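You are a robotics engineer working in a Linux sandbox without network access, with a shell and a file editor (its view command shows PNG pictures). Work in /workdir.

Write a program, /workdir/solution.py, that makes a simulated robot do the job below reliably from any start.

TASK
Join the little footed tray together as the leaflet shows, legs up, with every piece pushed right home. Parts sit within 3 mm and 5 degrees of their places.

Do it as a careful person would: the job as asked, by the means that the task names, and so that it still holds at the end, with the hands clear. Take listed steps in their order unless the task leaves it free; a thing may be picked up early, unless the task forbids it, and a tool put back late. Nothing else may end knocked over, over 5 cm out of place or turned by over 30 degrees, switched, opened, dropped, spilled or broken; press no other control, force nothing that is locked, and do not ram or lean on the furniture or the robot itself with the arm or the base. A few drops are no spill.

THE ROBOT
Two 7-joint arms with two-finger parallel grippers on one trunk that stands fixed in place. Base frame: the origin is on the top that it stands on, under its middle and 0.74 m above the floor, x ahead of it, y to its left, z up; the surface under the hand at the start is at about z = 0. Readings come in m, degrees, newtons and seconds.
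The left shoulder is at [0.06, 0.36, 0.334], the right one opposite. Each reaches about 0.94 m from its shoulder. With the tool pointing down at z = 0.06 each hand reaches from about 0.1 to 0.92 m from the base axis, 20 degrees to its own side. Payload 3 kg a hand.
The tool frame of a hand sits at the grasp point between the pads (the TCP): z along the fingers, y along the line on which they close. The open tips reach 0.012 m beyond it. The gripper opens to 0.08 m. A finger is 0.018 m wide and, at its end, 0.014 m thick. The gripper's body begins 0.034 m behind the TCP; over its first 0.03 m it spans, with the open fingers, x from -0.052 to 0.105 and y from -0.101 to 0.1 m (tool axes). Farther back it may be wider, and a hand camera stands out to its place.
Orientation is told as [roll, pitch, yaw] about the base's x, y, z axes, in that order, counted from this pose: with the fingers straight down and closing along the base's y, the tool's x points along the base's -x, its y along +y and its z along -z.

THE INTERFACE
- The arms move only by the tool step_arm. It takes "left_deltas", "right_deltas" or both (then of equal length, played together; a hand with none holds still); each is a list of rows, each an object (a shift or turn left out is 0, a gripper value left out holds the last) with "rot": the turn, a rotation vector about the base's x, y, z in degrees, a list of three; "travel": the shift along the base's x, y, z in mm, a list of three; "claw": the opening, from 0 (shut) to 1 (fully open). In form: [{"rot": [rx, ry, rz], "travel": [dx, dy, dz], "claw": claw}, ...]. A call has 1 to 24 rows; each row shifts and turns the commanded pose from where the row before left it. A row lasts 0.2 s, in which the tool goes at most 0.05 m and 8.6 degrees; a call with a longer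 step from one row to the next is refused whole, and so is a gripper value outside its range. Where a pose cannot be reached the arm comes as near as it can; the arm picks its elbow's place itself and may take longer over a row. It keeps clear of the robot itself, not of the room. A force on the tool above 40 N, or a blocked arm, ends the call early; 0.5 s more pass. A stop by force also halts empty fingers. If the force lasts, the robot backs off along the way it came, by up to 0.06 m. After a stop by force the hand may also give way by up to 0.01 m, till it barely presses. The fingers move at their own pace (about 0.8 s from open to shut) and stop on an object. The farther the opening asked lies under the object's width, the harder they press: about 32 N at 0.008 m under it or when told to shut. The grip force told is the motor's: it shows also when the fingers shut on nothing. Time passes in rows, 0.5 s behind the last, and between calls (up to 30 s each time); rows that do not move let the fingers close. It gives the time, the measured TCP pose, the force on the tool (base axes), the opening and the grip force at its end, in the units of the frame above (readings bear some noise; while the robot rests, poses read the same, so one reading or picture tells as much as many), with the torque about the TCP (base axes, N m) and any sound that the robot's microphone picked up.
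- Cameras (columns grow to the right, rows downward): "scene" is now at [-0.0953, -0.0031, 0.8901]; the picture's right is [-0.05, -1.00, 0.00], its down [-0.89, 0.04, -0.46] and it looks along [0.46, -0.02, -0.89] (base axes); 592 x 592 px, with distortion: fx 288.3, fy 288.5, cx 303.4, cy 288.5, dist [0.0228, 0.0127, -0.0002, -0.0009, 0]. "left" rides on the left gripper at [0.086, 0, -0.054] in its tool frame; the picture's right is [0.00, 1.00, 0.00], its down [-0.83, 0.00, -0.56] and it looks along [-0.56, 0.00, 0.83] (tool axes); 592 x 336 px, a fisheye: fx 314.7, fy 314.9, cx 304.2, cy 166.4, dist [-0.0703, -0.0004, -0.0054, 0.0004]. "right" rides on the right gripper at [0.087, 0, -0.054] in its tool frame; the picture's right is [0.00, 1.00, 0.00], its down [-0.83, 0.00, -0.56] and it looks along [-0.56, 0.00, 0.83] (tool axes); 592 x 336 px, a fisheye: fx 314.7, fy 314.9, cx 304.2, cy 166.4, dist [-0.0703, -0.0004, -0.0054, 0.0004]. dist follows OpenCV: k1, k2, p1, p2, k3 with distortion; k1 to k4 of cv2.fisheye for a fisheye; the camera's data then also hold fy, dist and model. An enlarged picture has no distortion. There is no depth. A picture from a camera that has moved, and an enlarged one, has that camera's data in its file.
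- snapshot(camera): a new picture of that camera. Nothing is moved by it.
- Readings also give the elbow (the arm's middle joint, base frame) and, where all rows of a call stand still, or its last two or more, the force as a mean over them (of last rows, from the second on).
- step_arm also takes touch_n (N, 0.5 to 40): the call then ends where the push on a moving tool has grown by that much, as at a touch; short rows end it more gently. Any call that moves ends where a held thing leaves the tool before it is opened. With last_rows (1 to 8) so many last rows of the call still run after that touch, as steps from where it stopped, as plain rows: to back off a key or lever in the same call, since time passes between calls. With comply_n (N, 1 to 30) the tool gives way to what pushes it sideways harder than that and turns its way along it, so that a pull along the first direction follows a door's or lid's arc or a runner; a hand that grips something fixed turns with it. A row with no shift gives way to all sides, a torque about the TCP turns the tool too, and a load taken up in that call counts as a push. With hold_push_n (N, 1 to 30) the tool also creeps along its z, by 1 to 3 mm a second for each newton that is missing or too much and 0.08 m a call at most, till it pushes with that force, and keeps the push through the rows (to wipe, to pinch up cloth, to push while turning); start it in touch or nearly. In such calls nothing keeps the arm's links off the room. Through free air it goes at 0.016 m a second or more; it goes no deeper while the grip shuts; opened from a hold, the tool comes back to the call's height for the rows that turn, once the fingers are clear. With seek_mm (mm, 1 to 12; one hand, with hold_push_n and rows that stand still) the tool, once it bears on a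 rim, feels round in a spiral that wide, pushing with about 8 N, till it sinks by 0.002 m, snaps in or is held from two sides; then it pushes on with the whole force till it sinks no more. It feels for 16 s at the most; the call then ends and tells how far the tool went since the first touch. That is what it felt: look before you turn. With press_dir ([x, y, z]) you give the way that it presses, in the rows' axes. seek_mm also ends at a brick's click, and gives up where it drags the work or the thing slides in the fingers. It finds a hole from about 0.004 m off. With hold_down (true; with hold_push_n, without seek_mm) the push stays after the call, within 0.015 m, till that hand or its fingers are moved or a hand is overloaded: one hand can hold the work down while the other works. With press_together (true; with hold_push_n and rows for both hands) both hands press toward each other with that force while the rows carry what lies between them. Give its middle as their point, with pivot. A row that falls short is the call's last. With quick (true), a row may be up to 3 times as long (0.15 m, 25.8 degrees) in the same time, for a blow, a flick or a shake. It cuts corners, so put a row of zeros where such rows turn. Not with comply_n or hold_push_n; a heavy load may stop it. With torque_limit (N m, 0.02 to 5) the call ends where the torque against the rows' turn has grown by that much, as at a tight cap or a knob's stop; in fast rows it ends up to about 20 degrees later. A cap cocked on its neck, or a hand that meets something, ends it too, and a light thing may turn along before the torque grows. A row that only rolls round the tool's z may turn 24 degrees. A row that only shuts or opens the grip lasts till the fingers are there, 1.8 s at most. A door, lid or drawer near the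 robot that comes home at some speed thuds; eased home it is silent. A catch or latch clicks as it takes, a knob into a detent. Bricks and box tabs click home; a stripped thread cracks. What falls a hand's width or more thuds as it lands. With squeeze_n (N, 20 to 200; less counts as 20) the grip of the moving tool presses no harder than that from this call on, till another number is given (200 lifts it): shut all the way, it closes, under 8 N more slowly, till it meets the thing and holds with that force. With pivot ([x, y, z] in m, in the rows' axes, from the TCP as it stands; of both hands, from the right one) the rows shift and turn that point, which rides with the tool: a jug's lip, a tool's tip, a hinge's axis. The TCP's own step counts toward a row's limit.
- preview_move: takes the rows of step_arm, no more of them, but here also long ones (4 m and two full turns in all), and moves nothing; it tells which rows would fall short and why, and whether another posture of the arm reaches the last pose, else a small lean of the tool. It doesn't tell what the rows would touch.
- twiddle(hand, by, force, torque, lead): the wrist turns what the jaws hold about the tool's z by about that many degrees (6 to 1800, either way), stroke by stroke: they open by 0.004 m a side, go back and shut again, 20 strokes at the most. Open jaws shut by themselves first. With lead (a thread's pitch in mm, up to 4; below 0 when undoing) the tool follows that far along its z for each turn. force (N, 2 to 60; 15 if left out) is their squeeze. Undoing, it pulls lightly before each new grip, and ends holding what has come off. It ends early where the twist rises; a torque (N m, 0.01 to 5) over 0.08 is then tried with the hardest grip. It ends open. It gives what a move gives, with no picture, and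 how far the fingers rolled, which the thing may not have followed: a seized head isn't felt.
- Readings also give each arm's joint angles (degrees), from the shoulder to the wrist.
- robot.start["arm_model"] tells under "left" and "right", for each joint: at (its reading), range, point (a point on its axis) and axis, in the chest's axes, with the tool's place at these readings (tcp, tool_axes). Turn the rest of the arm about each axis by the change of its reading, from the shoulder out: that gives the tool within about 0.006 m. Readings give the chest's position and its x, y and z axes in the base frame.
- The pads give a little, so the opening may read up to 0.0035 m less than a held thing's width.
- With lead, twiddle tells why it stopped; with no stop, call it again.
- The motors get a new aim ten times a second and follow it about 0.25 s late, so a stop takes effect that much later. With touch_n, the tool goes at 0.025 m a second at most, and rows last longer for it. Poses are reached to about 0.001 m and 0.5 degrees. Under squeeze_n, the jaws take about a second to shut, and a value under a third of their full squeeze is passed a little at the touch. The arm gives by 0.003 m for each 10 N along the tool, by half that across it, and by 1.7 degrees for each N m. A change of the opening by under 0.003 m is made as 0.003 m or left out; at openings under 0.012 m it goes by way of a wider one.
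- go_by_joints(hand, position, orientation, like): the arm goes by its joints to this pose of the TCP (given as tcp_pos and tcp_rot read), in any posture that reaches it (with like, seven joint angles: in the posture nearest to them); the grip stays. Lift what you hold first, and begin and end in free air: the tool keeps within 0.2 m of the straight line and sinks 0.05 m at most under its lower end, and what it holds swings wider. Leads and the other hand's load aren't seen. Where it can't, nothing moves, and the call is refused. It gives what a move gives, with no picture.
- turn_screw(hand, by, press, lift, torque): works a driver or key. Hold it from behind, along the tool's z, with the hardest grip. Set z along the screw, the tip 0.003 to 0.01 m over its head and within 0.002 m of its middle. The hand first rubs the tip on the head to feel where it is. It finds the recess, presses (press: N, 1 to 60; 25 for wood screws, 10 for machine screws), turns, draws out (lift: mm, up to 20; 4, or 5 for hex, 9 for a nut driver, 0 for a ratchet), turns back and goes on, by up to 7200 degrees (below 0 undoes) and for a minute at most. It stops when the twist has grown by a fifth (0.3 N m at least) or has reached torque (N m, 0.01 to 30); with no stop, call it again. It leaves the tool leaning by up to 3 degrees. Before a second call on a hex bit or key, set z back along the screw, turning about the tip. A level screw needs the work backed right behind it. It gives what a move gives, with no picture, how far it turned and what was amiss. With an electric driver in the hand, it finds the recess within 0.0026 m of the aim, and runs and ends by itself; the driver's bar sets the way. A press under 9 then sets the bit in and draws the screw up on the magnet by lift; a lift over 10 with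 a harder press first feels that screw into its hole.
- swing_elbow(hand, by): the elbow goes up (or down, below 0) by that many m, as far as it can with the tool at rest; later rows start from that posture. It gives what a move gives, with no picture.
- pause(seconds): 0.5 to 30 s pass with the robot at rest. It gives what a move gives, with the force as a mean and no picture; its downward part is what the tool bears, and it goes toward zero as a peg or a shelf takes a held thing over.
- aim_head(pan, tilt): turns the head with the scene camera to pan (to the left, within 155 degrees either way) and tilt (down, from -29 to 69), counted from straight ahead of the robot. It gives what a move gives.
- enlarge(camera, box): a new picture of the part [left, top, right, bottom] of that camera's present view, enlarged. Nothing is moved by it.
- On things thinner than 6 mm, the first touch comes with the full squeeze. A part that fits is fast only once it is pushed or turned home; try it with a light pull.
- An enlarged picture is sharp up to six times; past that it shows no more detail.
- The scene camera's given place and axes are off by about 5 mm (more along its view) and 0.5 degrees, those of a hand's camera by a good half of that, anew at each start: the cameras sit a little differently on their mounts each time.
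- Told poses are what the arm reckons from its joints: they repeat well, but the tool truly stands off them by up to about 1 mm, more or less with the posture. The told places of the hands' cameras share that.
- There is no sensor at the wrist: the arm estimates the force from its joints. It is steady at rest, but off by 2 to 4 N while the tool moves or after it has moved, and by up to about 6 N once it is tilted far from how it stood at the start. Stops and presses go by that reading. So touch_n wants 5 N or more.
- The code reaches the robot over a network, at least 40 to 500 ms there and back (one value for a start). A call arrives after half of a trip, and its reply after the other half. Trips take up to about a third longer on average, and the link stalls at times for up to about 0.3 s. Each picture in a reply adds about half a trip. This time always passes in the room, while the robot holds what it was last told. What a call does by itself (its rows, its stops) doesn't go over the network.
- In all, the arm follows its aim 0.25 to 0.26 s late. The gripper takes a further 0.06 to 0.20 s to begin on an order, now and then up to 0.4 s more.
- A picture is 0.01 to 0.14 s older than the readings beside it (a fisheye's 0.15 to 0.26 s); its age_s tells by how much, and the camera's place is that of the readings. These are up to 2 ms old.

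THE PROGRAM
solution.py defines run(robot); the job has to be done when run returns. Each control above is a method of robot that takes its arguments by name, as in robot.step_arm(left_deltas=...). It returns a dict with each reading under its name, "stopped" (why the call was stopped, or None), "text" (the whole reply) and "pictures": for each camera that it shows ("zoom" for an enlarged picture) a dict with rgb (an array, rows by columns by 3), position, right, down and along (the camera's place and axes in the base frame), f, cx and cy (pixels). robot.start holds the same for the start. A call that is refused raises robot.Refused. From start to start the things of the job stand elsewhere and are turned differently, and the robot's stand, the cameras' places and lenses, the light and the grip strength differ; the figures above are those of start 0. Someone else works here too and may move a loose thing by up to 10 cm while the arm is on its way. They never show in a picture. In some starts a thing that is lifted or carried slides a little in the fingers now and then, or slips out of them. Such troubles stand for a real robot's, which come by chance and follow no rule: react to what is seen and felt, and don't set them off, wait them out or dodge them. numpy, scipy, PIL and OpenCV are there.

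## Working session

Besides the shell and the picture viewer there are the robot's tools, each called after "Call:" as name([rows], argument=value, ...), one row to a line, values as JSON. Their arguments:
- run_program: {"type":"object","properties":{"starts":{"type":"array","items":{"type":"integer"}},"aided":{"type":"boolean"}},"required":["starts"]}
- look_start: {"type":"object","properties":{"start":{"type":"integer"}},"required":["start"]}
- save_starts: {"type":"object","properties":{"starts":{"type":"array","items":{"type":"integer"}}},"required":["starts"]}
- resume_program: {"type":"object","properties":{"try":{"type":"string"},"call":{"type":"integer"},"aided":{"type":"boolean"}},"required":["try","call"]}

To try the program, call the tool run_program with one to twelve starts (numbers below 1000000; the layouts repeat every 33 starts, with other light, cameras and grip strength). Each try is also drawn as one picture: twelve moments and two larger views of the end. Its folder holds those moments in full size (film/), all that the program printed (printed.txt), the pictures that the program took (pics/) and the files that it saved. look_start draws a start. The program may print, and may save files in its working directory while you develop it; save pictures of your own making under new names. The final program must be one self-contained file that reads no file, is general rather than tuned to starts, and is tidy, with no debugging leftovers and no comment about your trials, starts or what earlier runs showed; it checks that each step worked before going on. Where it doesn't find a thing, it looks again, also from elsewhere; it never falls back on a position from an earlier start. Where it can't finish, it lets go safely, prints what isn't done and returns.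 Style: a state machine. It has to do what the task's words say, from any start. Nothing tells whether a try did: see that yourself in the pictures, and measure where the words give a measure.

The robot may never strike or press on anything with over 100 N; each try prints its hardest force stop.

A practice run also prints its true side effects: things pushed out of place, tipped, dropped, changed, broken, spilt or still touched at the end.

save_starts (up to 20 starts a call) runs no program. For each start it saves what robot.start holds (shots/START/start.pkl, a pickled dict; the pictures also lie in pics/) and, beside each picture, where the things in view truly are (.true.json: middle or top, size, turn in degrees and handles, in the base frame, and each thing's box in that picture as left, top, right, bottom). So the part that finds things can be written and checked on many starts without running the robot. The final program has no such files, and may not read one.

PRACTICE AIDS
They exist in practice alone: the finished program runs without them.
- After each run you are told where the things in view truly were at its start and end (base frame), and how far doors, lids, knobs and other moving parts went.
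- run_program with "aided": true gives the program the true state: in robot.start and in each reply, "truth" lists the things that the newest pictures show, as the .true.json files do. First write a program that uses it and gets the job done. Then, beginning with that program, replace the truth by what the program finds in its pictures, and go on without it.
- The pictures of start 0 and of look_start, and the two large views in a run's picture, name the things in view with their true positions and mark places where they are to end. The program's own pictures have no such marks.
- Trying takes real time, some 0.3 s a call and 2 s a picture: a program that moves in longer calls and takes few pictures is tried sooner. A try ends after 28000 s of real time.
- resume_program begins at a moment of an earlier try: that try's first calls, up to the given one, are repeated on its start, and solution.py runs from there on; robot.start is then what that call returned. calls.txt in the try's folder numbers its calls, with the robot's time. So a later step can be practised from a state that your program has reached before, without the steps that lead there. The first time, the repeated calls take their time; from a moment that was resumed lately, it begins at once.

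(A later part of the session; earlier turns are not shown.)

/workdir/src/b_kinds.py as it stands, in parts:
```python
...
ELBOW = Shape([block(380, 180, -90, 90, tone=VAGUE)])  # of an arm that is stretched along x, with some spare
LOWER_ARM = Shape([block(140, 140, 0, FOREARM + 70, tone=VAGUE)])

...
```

```bash
cd /workdir && sed -i 's/LOWER_ARM = Shape(\[block(140, 140, 0, FOREARM + 70, tone=VAGUE)\])/LOWER_ARM = Shape([block(260, 260, 0, FOREARM + 90, tone=VAGUE)])  # from the wrist to the elbow, with its bulges/' src/*.py && grep -n LOWER_ARM src/*.py; sed -n 515,600p runs/039_start113/log.txt | cut -c1-170; echo ......; sed -n 715,800p runs/039_start113/log.txt | cut -c1-170
```

```text
src/b_kinds.py:88:LOWER_ARM = Shape([block(260, 260, 0, FOREARM + 90, tone=VAGUE)])  # from the wrist to the elbow, with its bulges
src/e_arm.py:122:                   clearance(LOWER_ARM, self.forearm_frames(wrists[lean(wrists) > 62]), tall))
   track leg 1 q 0.78 [ 0.5 -0.1 -0.  -0.   0.   0. ] sd 0.8
   track leg 1 q 0.78 [ 0.5 -0.   0.1 -0.   0.1 -0. ] sd 5.0
[grasp] t=589 cpu=53 
    l [ 219.9 -237.9  174.9] [   0.1    0.  -131.7] F[ 0.5  1.7 -1.6] gap 36.1 j[29 34 50] 
    l [ 220.3 -238.1  104.6] [   0.1    0.1 -131.7] F[-1.3  1.6 -1.4] gap 36.1 j[34 41 44] 
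    l [ 220.3 -238.   104.5] [   0.1    0.1 -131.7] F[-1.4  1.5 -1.3] gap 16.0 j[34 41 44] 
    l [ 220.8 -238.2  124.8] [   0.1    0.1 -131.7] F[-1.9  1.5 -2.8] gap 16.0 j[33 39 46] 
[carry] t=597 cpu=53 
    l [396.   74.  179.5] [ -0.4   0.2 -46.3] F[-0.1  0.6 -2.7] gap 0.0 j[-2 -4 43] stopped in row 17 (left hand): the held thing left the tool; the commanded pose is now
Setback: the left arm was stopped: stopped in row 17 (left hand): the held thing left the tool; the commanded pose is now the measured one.
[recover] t=602 cpu=53 
    l [395.5  74.3 229.4] [ -0.4   0.2 -46.5] F[-0.8  1.3 -2.8] gap 0.0 j[  0 -12  40] 
[search] t=606 cpu=53 
   pic 66 left
   pic 67 left
   pic 68 left
   track panel 8 q 0.77 [-0.1 -0.7 -0.4 -0.1 -0.  -0. ] sd 0.8
   track panel 8 q 0.77 [-0.2 -0.7 -0.4 -0.1 -0.  -0. ] sd 5.0
   track board 1 q 0.84 [-0.1 -0.  -0.3 -0.   0.   0. ] sd 0.8
   track board 1 q 0.84 [-0.2 -0.  -0.3 -0.   0.   0. ] sd 5.0
   track board 1 q 0.83 [-0.2  0.1 -0.1 -0.   0.1 -0. ] sd 0.8
   track board 1 q 0.83 [-0.2  0.  -0.1 -0.   0.1 -0.1] sd 5.0
   track long apron 1 q 0.78 [ 0.   0.3  0.1 -0.   0.   0. ] sd 0.8
   track long apron 1 q 0.77 [ 0.1  0.3  0.1 -0.3  0.   0.1] sd 3.0
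   misfit long apron xy 0.4 z 0.1..0.1
   track short apron 1 q 0.72 [-0.  0. -0.  0.  0.  0.] sd 0.8
   track short apron 1 q 0.72 [-0.   0.1 -0.   0.6  0.1  0.1] sd 3.0
   misfit short apron xy 0.1 z -0.0..-0.0
   track leg 1 q 0.69 [-0.3  0.2  0.2 -0.   0.1 -0. ] sd 0.8
   track leg 1 q 0.70 [-0.6  0.2  0.3 -0.2  0.4 -0.2] sd 3.0
   misfit leg xy 0.3 z -0.3..-0.3
   track stretcher 1 q 0.85 [ 0.   0.2 -0.2 -0.   0.  -0. ] sd 0.8
   track stretcher 1 q 0.85 [ 0.   0.2 -0.2 -0.7  0.  -0. ] sd 3.0
   track long apron 1 q 0.80 [-0.  -0.3 -0.1 -0.   0.   0. ] sd 0.8
   track long apron 1 q 0.80 [-0.  -0.4 -0.1 -0.2  0.   0. ] sd 3.0
   misfit long apron xy 0.4 z -0.1..-0.0
   track short apron 1 q 0.75 [-0.4  0.   0.2 -0.1  0.  -0. ] sd 0.8
   track short apron 1 q 0.75 [-0.5 -0.1  0.3 -0.6  0.  -0. ] sd 3.0
   misfit short apron xy 0.4 z 0.2..0.2
   track leg 1 q 0.71 [-0.1  0.  -0.1 -0.  -0.  -0. ] sd 0.8
   track leg 1 q 0.71 [-0.1  0.  -0.1 -0.1 -0.1 -0.1] sd 3.0
   misfit leg xy 0.1 z -0.1..-0.1
   track leg 1 q 0.76 [-0.3 -0.1 -0.2  0.   0.   0.1] sd 0.8
   track leg 1 q 0.77 [-0.4 -0.1 -0.2  0.5  0.3  0.3] sd 3.0
   misfit leg xy 0.2 z -0.3..-0.3
   track stretcher 1 q 0.84 [ 0.4  0.2 -0.4 -0.   0.1  0. ] sd 0.8
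   track stretcher 1 q 0.84 [ 0.3  0.1 -0.6 -0.3  0.2 -0. ] sd 3.0
   track foot runner 1 q 0.82 [-0.  -0.1  0.3 -0.  -0.  -0. ] sd 0.8
   track foot runner 1 q 0.83 [-0.1 -0.1  0.3 -0.6 -0.2 -0. ] sd 3.0
   track foot runner 1 q 0.69 [-0.2  0.1  0.1 -0.   0.1 -0. ] sd 0.8
   track foot runner 1 q 0.69 [-0.1  0.1  0.2 -0.1  0.4 -0. ] sd 3.0
   hunt leg q 0.69 [418.6 -36.9  10.7] [  0.3   0.  -62.9] 5.3s
   track leg 1 q 0.08 [-0.1 -0.6  0.6 -0.  -0.  -0. ] sd 0.8
   track leg 1 q 0.11 [-1.8 -2.9  0.7 -0.6 -5.  -1.7] sd 3.0
   track leg 1 q 0.13 [ 0.2 -0.3 -1.1 -0.  -0.   0. ] sd 0.8
   track leg 1 q 0.16 [-5.  -3.7 -2.5  1.6  1.4 -0.3] sd 3.0
   track leg 1 q 0.07 [ 0.4  0.4  0.3 -0.  -0.   0. ] sd 0.8
   track leg 1 q 0.08 [ 0.9  2.2  1.1  0.8  1.  -0.7] sd 3.0
   track leg 1 q 0.03 [-1.3 -0.6 -0.3 -0.  -0.  -0. ] sd 0.8
   track leg 1 q 0.08 [ 1.   3.8 -3.3 -0.7 -0.1  1.1] sd 3.0
   track leg 1 q 0.05 [-0.7  0.3  0.2 -0.  -0.   0. ] sd 0.8
   track leg 1 q 0.04 [-1.5 -1.4 -0.3 -0.7 -1.5 -0.1] sd 3.0
   track leg 1 q 0.05 [-0.4  0.6 -0.  -0.   0.  -0. ] sd 0.8
   track leg 1 q 0.06 [-0.4  2.1 -0.4 -0.8  0.2  0.2] sd 3.0
[choose] t=630 cpu=64 
[inspect] t=630 cpu=64 
   pic 69 left
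   pic 70 left
   pic 71 left
   track panel 8 q 0.76 [-0.1 -0.1 -0.2 -0.2  0.1  0. ] sd 0.8
   track panel 8 q 0.76 [-0.1 -0.1 -0.2 -0.2  0.1  0. ] sd 5.0
   track board 1 q 0.87 [ 0.2  0.1  0.3  0.  -0.   0. ] sd 0.8
   track board 1 q 0.87 [0.2 0.1 0.3 0.  0.  0. ] sd 5.0
   track board 1 q 0.88 [-0.   0.2 -0.  -0.  -0.   0.1] sd 0.8
   track board 1 q 0.88 [-0.   0.2 -0.  -0.  -0.   0.1] sd 5.0
   track long apron 1 q 0.76 [ 0.1  0.2 -0.   0.  -0.   0. ] sd 0.8
   track long apron 1 q 0.77 [ 0.1  0.3 -0.   0.3 -0.   0. ] sd 3.0
   misfit long apron xy 0.3 z -0.0..0.0
   track short apron 1 q 0.77 [-0.1  0.  -0.1  0.   0.   0. ] sd 0.8
   track short apron 1 q 0.78 [-0.1  0.1 -0.1  0.1  0.2  0.1] sd 3.0
   misfit short apron xy 0.1 z -0.1..-0.1
   track leg 1 q 0.71 [-0.3  0.2  0.3 -0.  -0.  -0. ] sd 0.8
   track leg 1 q 0.71 [-0.3  0.2  0.4 -0.2 -0.2 -0. ] sd 3.0
   track leg 1 q 0.65 [-0.3  0.2  0.  -0.  -0.   0.1] sd 0.8
   track leg 1 q 0.65 [-0.4  0.1  0.1 -0.5  0.1  0.3] sd 3.0
   misfit leg xy 0.2 z -0.4..-0.3
......
   unreachable right [array([461.,  32., 155.,  15.,  -2., -95.]), array([465.,  36.,  24.,  15.,  -3., -99.]), array([465.,  36., 220.,  15.,  -3., -99.]), array([554., 
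   preview: right hand would fall short: row 12, 13, 14 (row 12: joint 5 at its end (1 is at the shoulder); short by 0.006 m and 5.0 degrees; another posture of the arm r
   unreachable right [array([465.,  37., 155.,  -0.,  -0.,  80.]), array([466.,  37.,  21.,  -0.,  -0.,  80.]), array([466.,  37., 220.,  -0.,  -0.,  80.]), array([557., 
[approach] t=763 cpu=84 left leg cost 0.10 open 36 place 3
   pic 78 left
   track leg 1 q 0.72 [ 0.7 -0.8  0.   0.   0.  -0.1] sd 0.8
   track leg 1 q 0.73 [ 1.1 -1.5  0.7  0.   0.  -0.1] sd 5.0
[grasp] t=776 cpu=84 
    l [ 451.9 -117.4  155.1] [ -0.1 -15.3 117.2] F[-0.4  2.3 -1.6] gap 36.5 j[12 43 48] 
    l [435.8 -86.7  23.5] [ -0.1 -15.3 117.2] F[ 1.3  3.1 -0.6] gap 36.5 j[14 52 41] 
    l [435.8 -86.7  23.6] [ -0.1 -15.3 117.2] F[ 1.3  3.  -0.3] gap 15.1 j[14 52 41] 
    l [436.8 -86.1  44. ] [ -0.2 -15.2 117.3] F[ 0.6  2.  -2.9] gap 15.1 j[12 50 42] 
[carry] t=787 cpu=84 
[line_up] t=795 cpu=84 
   pic 79 left
   track panel 8 q 0.82 [-0.7  0.4  0.1  0.  -0.   0.3] sd 0.8
   track panel 8 q 0.82 [-0.7  0.4  0.1  0.  -0.   0.3] sd 5.0
   pic 80 scene
   track leg 1 q 0.69 [-1.2  0.3 -0.8  0.   0.1  0. ] sd 0.5
   track leg 1 q 0.71 [-2.   0.2 -0.2  0.1  0.1  0.4] sd 5.0
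[insert] t=797 cpu=84 
    l [388.5  83.  154.9] [   0.3   74.7 -130.8] F[-1.1  1.9 -1.7] gap 15.1 j[33 25 32] 
      off [-3.71, -0.53, 43.06, 0.01, -0.03, 0.01] view 49
    l [389.   82.4 131.5] [   0.3   74.7 -130.9] F[-0.9  2.6 -1.4] gap 15.1 j[32 29 33] 
      off [-3.19, -1.15, 19.66, 0.01, -0.03, -0.09] view 49
    l [392.2  83.6 122.5] [   0.3   74.7 -130.9] F[ 0.6  2.2 -1.6] gap 15.1 j[33 31 32] 
      off [0.01, 0.05, 10.66, 0.01, -0.03, -0.09] view 49
    l [392.2  83.5 122.6] [   0.3   74.7 -130.8] F[ 0.7  2.2 -1.6] gap 15.1 j[33 31 32] 
      off [-0.01, -0.03, 10.76, 0.01, -0.03, 0.01] view 49
    l [392.6  83.6 112.5] [   0.3   74.7 -130.9] F[ 0.2  2.  -0.4] gap 15.1 j[33 32 31] stopped in row 7 (left hand): the force on the tool changed by as much as was aske
      off [0.41, 0.05, 0.66, 0.01, -0.03, -0.09] view 49
   height left 0.7
[press] t=806 cpu=84 
[release] t=807 cpu=84 
    l [370.5  57.6 121.4] [   0.3   74.7 -130.8] F[ 0.8  1.9 -3.1] gap 29.2 j[36 33 33] 
   pic 81 left
   track panel 9 q 0.83 [ 0.3  0.2 -0.3  0.1 -0.  -0. ] sd 0.8
   track panel 9 q 0.83 [ 0.3  0.3 -0.4  0.1 -0.  -0.1] sd 5.0
   pic 82 scene
   track leg 1 q 0.78 [ 0.1 -0.   0.1  0.  -0.   0. ] sd 0.8
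   track leg 1 q 0.79 [ 0.7  0.   0.4  0.3 -0.2  0. ] sd 3.0
   misfit leg xy 0.1 z 0.1..0.1
Joined a leg.
Setback: a joined short apron is not where it was.
[recover] t=814 cpu=85 
    l [319.7  -0.6 157.2] [   0.    74.7 -131.2] F[ 0.5  1.8 -2.1] gap 80.0 j[42 33 36] 
[search] t=819 cpu=85 
   pic 83 left
   pic 84 left
   pic 85 left
   track panel 9 q 0.74 [ 0.5 -0.6 -0.2 -0.1 -0.  -0.2] sd 0.8
   track panel 9 q 0.74 [ 0.5 -0.6 -0.2 -0.1 -0.  -0.2] sd 5.0
   track board 1 q 0.87 [ 0.   0.1 -0.1 -0.   0.  -0. ] sd 0.8
   track board 1 q 0.87 [ 0.   0.1 -0.1 -0.   0.  -0. ] sd 5.0
   track board 1 q 0.85 [ 0.1 -0.1  0.  -0.  -0.  -0. ] sd 0.8
   track board 1 q 0.85 [ 0.1 -0.1  0.  -0.1 -0.  -0. ] sd 5.0
   track long apron 1 q 0.76 [ 0.1  0.2  0.  -0.  -0.   0. ] sd 0.8
   track long apron 1 q 0.75 [ 0.   0.2  0.  -0.3 -0.   0. ] sd 3.0
   misfit long apron xy 0.2 z 0.0..0.0
   track short apron 1 q 0.74 [-0.   0.  -0.1  0.   0.   0. ] sd 0.8
   track short apron 1 q 0.74 [ 0.   0.1 -0.1  0.3  0.   0. ] sd 3.0
   misfit short apron xy 0.0 z -0.1..-0.0
   track leg 1 q 0.71 [-0.2 -0.  -0.1  0.  -0.  -0. ] sd 0.8
   track leg 1 q 0.72 [-0.2 -0.  -0.1  0.4 -0.2 -0.1] sd 3.0
   misfit leg xy 0.1 z -0.2..-0.2
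   track leg 1 q 0.63 [-0.3  0.1 -0.   0.  -0.   0. ] sd 0.8
   track leg 1 q 0.63 [-0.3  0.1 -0.1  1.1 -0.1  0.1] sd 3.0
   misfit leg xy 0.1 z -0.3..-0.2
   track stretcher 1 q 0.85 [ 0.3  0.1 -0.2  0.  -0.  -0. ] sd 0.8
   track stretcher 1 q 0.85 [ 0.3  0.2 -0.2  0.3 -0.  -0. ] sd 3.0
   track long apron 1 q 0.78 [-0.  -0.2  0.  -0.  -0.  -0. ] sd 0.8
   track long apron 1 q 0.78 [-0.  -0.1  0.   0.  -0.  -0. ] sd 3.0
   misfit long apron xy 0.2 z 0.0..0.1
   track short apron 1 q 0.67 [-0.2 -0.   0.3 -0.   0.  -0. ] sd 0.8
   track short apron 1 q 0.67 [-0.3 -0.1  0.3 -0.3  0.  -0. ] sd 3.0
   misfit short apron xy 0.2 z 0.3..0.3
   track leg 1 q 0.70 [-0.2  0.1 -0.2  0.   0.  -0. ] sd 0.8
   track leg 1 q 0.70 [-0.2  0.1 -0.3 -0.1 -0.1 -0.1] sd 3.0
   misfit leg xy 0.2 z -0.2..-0.2
   track leg 1 q 0.68 [-0.1  0.  -0.1  0.   0.  -0. ] sd 0.8
   track leg 1 q 0.68 [-0.2  0.  -0.1  0.7  0.2 -0.1] sd 3.0
   misfit leg xy 0.2 z -0.2..-0.1
   track stretcher 1 q 0.83 [-0.1 -0.  -0.  -0.  -0.  -0. ] sd 0.8
   track stretcher 1 q 0.83 [-0.1 -0.1 -0.  -1.  -0.  -0.1] sd 3.0
   track foot runner 1 q 0.83 [-0.5 -0.3  0.3  0.   0.   0. ] sd 0.8
   track foot runner 1 q 0.84 [-1.2 -0.5  0.7  1.2 -0.   0.1] sd 3.0
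```

```bash
cd /workdir && for f in t2[0-3].py t3[0-7].py; do echo "== $f"; head -c 700 $f; echo; done | cut -c1-200 | head -150; ls cases | head; ls cases | wc -l
```

```text
== t20.py
exec(open('/workdir/tools/dv.py').read())
A,v=restore('022_start8',36); vs=[restore('022_start8',i,A=A)[1] for i in (34,35,36)]
p=A.bench.lost()[0]; print(desc(p.pose)); 
r=Piece(p.kind,p.pose); print(hunt(vs,r,A.bench.things(),p.middle*[1,1,0],260),desc(r.pose))
t=time.time(); A.review(vs,p.middle*[1,1,0]); print(p.lost,desc(p.pose),agreement(vs,[p],A.bench.things()),time.time()-t)

== t21.py
import re,glob,numpy as np
out=[]
for f in sorted(glob.glob('runs/02[0-9]*/log.txt')):
    L=open(f).read().split('\n')
    for i,l in enumerate(L):
        if l.startswith('[approach]'): name=' '.join(l.split()[4:6])
        if l.startswith('[grasp]'):
            F=[]
            for m in L[i+1:i+8]:
                if m.startswith('['): nxt=m; break
                k=re.search(r'F\[(.*?)\]',m)
                if k: F.append(np.array(k[1].split(),float))
            if nxt.startswith('[carry') and len(F)>=4: out.append((F[-1][2]-F[-2][2],F[-1][2],F[-1][2]-F[0][2],np.linalg.norm(F[-2]-F[-3]),f[5:-8],name))
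a=np.array([o[:4] for o in out]); print(len(a)); print(np.percentile(a,[0,1,5,50,95,9
== t22.py
exec(open('/workdir/tools/dv.py').read())
rows=[]
for run in sorted(glob.glob('runs/02[24]_*'))[int(sys.argv[1])::2]:
    run=run[5:]; _logs.clear(); L=log_of(run); P=L['pics']
    for i in range(len(P)-1):
        if P[i]['state']=='release' and P[i]['camera']!='scene' and P[i+1]['camera']=='scene':
            A,v=restore(run,i,i+1); _,s=restore(run,i+1,A=A); b=A.bench
            refine([s],b.tray(),b.things(),[CameraError(s.shot_error,(1.5,1.5,1.5,.02,.02,.1))],(2.5,1.5,.8))
            for p in b.tray()[1:]:
                e=exposure([v,s],p,b.things())
                q0=agreement([v,s],[p],b.things())
                w=p.pose; q=track([v,s],[p],b.things(),PIECE_DOUBTS[0],p.pose@lengt
== t23.py
import pickle,numpy as np
R=sum([pickle.load(open('/tmp/rows%d.pkl'%k,'rb')) for k in (0,1)],[])
bad=lambda r:r[0]=='024_start18' and r[1]>=47
G=np.array([r[4:] for r in R if not bad(r)])
for lo,hi in ((0,.15),(.15,.3),(.3,.45),(.45,.6),(.6,.8),(.8,9)):
    k=(G[:,0]>=lo)&(G[:,0]<hi); print(lo,k.sum(),np.percentile(G[k,1],[0,1,5,50]).round(2),np.percentile(G[k,2],[0,1,5,50]).round(2))
for r in R:
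    if bad(r) and r[3]==0 and r[2] in('leg','long apron') or not bad(r) and r[4]>.3 and r[6]<.42: print(r[:4],np.round(r[4:],2))

== t30.py
exec(open('/workdir/tools/dv.py').read())
A,v=restore('025_start34',41); b=A.bench; arm=A.rig.arms[0]; p=arm.held
print(desc(arm.pose@TOOL_DOWN),'grip',desc(arm.grip),arm.gap, 'piece',desc(p.pose))
print('inv grip',desc(inverse(arm.grip)))
for t in b.things(): print(t.name,desc(t.pose),getattr(t,'place',None))
seats,(tools,),(st,)=b.seat_strains(arm,p.kind,[arm.grip])
for s,t,x in zip(seats,tools,st):
    way=[shift(z=h)@t for h in (0,20,45,80,130)]
    print(s.place,desc(t@TOOL_DOWN),'strain %.2f'%x,'fing',[(o.name,round(clearance(fingers_shape(22),way,[o]),1)) for o in b.obstacles(p) if clearance(fingers_shape(22),way,[o])<5],'room',[(o.name,ro
== t31.py
src=open('/workdir/tools/bench.py').read().split("if __name__")[0]; exec(src)
for name in sys.argv[1:]:
    c,A,views=load_case('/workdir/cases/%s.pkl'%name); b=A.bench; centre=centre_of(c,views)
    p=b.lost(KINDS[c['kind']])[0]; print(name,c['truth'])
    for w in guesses(views,p,b.things(),centre,260):
        p.pose=w; d0=desc(w@lengthwise(p)); q=track(views,[p],b.things(),LOOSE_DOUBT,w@lengthwise(p))
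        print(d0,'->',p.middle.round(),'q %.2f clr %.1f'%(q,clearance(p.shape,p.pose,b.things())))

== t32.py
src=open('/workdir/tools/bench.py').read().split("if __name__")[0]; exec(src)
import os
_rng=np.random.default_rng; OFF=[0]
np.random.default_rng=lambda s=None:_rng(s+OFF[0])
P.update(steps=[6,6,5,12,7,5]); ims=[]
_climb=climb; S={}
def climb(score,starts,steps,rounds,rng):
    r=_climb(score,starts,steps,rounds,rng)
    if len(starts)>50: S['score']=score; S['r']=r; S['starts']=starts
    return r
for name in sys.argv[1:]:
    f=glob.glob('/workdir/cases/*%s.pkl'%name)[0]
    c,A,views=load_case(f); b=A.bench; centre=centre_of(c,views); p=b.lost(KINDS[c['kind']])[0]
    if os.path.exists(f+'.npy'): T=np.load(f+'.npy')
    else:
        for OFF[0] in range(12):
            if hunt(views,p,b.
== t33.py
exec(open('/workdir/tools/dv.py').read())
L=log_of('026_start31'); n=len(L['pics'])-1
A,v=restore('026_start31',n); b=A.bench
p=b.loose(LEG)[0]; t=time.time()
for j in up_to(4,b.draggings(A.rig.arms,p)): print(j.arm.side,j.piece.name,desc(j.grasp.tool@TOOL_DOWN),(j.target-j.grasp.tool)[:3,3],time.time()-t)
print(time.time()-t)

== t34.py
exec(open('/workdir/tools/dv.py').read())
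def elbow_of(arm,tools):
    w=(arm.wrist_frames(tools)@np.r_[WRIST_CENTRE,1])[...,:3]; d=np.linalg.norm(w-arm.shoulder,axis=-1,keepdims=True); u=unit(w-arm.shoulder)
    up=unit(Z-u*u[...,2:]); a=np.clip((327**2+d**2-393**2)/(2*d),-327,327)
    return arm.shoulder+u*a+up*np.sqrt(327**2-a**2),w
errs=[]
for r in sorted(glob.glob('runs/02[2458]_*')):
    if not glob.glob(r+'/log.pkl'): continue
    L=ld(r+'/log.pkl'); A=Assembler(FakeRobot(L['start'])); b=bench_of(L['world']); least=999; lp=999
    for e in L['pics']:
        for a,(T,gap,el,held,grip) in zip(A.rig.arms,e['arms']):
            p,w=elbow_of(a,T); errs.append(np.r_[el-p,el[2]])
         
== t35.py
exec(open('/workdir/tools/dv.py').read())
A,v=restore('028_start39',26); b=A.bench; arms=A.rig.arms
p=b.loose(LONG_APRON)[0]; print(desc(p.pose), desc(inverse(b.boards[0].pose)@p.pose),desc(inverse(b.boards[1].pose)@p.pose))
print('burdens',[q.name for q in b.burdens(p)],'blockers',[q.name for q in b.blockers(arms,p)])
near=[o for o in b.loose() if o is not p and clearance(p.shape,p.pose,[o])<95]
print([(o.name,round(clearance(p.shape,p.pose,[o]),1)) for o in near], [(o.name,round(clearance(p.shape,p.pose,[o]),1)) for o in b.boards])
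print('all removed',len(list(b.takings(arms,[p],*near))))
for c in itertools.combinations(near,2):
    if any(b.takings(arms,[p],*c)): print([o.name for o in c]
== t36.py
exec(open('/workdir/tools/dv.py').read())
L=log_of('029_start57'); n=len(L['pics'])-1
A,v=restore('029_start57',n); b=A.bench; arms=A.rig.arms
p=b.loose(LEG)[0]; print(desc(p.pose), [desc(b.panel.pose@s.goal) for s in b.seats(LEG)][:1])
js=[j for j in b.ranked_jobs(arms[:1],[p])]
print(len(js))
for j in js[:3]:
    g=fitted_in(j.arm,j.grasp,p,b.obstacles(p))
    seats,(tools,),(st,)=b.seat_strains(j.arm,LEG,[grip_of(j)]); k=np.argmin(st); T=tools[k]
    ob=b.obstacles(p)
    way=[shift(z=h)@T for h in (0,20,45,80,130)]
    print(desc(j.grasp.tool@TOOL_DOWN),'fit',bool(g),'strain %.2f %.2f'%(lift_strain(j.arm,j.grasp.tool),st[k]),'room',[round(j.arm.room([t],ob),1) for t in way+retreat(T)],ro
== t37.py
import sys
exec(open('/workdir/tools/mc.py').read().split("if __name__=='__main__':\n  import")[0])
_l=linear_sum_assignment
def linear_sum_assignment(t): print(np.sqrt(t).min(0).round(2),end=' '); return _l(t)
for n in (24,23,0,15,26,2):
  print(n,end=': ')
  for k in (0,2,4,8,10):
    A,b=stage(n,k); b.ranked_jobs(A.rig.arms,b.loose(b.next_kind()))
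  print()

025_start28_013.pkl
025_start28_027.pkl
025_start28_027.pkl.npy
025_start28_051.pkl
025_start29_013.pkl
025_start29_017.pkl
025_start29_026.pkl
025_start29_099.pkl
025_start30_029.pkl
025_start30_036.pkl
34
```

```bash
cd /workdir && cat tools/mc.py
```

```text
# mc.py first last : random drop poses -> which plan
import sys
src=open('/workdir/t4.py').read().split("if __name__")[0]; exec(src)
def rest(b,piece,xy,rng):
    ob=[t for t in b.obstacles(piece) if t is not TRUNK]; model=lengthwise(piece); yaw=rng.uniform(0,360)
    def at(z,r,p): return shift(xy[0],xy[1],z)@turn(Z,yaw)@turn(Y,p)@turn(X,r)@inverse(model)
    ob=[t for t in ob if t is TABLE or np.linalg.norm(t.middle[:2]-xy)<330]
    def height(r,p):
        z=175.0
        for _ in range(40):
            c=clearance(piece.shape,at(z,r,p),ob)
            if c<0.15: break
            z-=c
        return z
    r=rng.choice([90,-90]) if 'apron' in piece.name else rng.choice([0,0,0,90]) ; p=0.0; z=height(r,p)
    if z<45 or rng.random()<1:
        for step in (16,8,8,4,4,2,1):
            for dr,dp in ((0,1),(0,-1),(2,0),(-2,0)):
                while abs(p+dp*step)<60:
                    z2=height(r+dr*step,p+dp*step)
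                    if z2<z-0.05: z,r,p=z2,r+dr*step,p+dp*step
                    else: break
    return at(z,r,p)
def stage(n,k):
    A=Assembler(FakeRobot(n)); A.bench=b=truth_bench(n)
    for _ in range(k):
        kind=b.next_kind(); s=b.seats(kind)[0]; p=b.loose(kind)[0]; p.place=s.place; p.pose=b.panel.pose@s.goal
    return A,b
def classify(A,b,p):
    arms=A.rig.arms; j=next(b.jobs(arms,[p]),None)
    if not j: return 'NONE',j
    if j.grasp.hold is None: return 'drag',j
    grip=inverse(j.grasp.tool)@j.piece.pose; w=j.grasp.hold.width
    if j.piece is not p: return 'blocker',j
    if j.place is not None: return 'direct' if max(j.arm.strain(np.array([j.grasp.tool,j.target])))<1.3 else 'hard',j
    return 'handover' if j.target[2,3]>150 else 'setdown',j
def case(i):
    rng=np.random.default_rng(i); n=int(rng.choice([0,2,3,4,5,6,7,8,9,11,12,13,16,17,18,19,22,25,26,27]))
    k=int(rng.integers(12)); A,b=stage(n,k); kind=b.next_kind(); p=b.loose(kind)[0]
    end=transform(b.panel.pose@b.seats(kind)[0].goal,p.shape.middle); xy=(p.middle+(end-p.middle)*rng.uniform(0,1))[:2]+rng.normal(0,35,2)
    return A,b,p,xy,rng,n,k
if __name__=='__main__':
  import os
  os.makedirs('/tmp/mc',exist_ok=True)
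  for i in range(int(sys.argv[1]),int(sys.argv[2])):
    try: A,b,p,xy,rng,n,k=case(i)
    except Exception as e: continue
    f='/tmp/mc/%d.npy'%i
    if not os.path.exists(f): np.save(f,rest(b,p,xy,rng))
    p.pose=np.load(f); t=time.time()
    c,j=classify(A,b,p); L=p.pose@lengthwise(p)
    print(i,c,p.name.replace(' ','_'),'n',n,'k',k,'z %.0f slope %.0f'%(p.middle[2],90-angle_between(L[:3,0],Z)),'stray' if p in b.strays() else '-','%.1fs'%(time.time()-t),flush=True)
```

```bash
cd /workdir && ls /tmp/mc | wc -l; sed 's#/workdir/t4.py#/tmp/t4_8.py#' tools/mc.py > /tmp/mc8.py; (timeout 540 python tools/mc.py 0 160 > /tmp/m_new.txt 2>&1 & timeout 540 python /tmp/mc8.py 0 160 > /tmp/m_old.txt 2>&1; wait); for f in old new; do cut -d' ' -f2 /tmp/m_$f.txt | sort | uniq -c | tr '\n' ' '; echo; done; join <(sort /tmp/m_old.txt) <(sort /tmp/m_new.txt | cut -d' ' -f1,2) | awk '$2!=$NF'
```

```text
144
      2 blocker      95 direct       4 drag      53 handover 
      2 blocker      94 direct       4 drag      54 handover 
73 direct leg n 22 k 5 z 27 slope -14 - 0.1s handover
```

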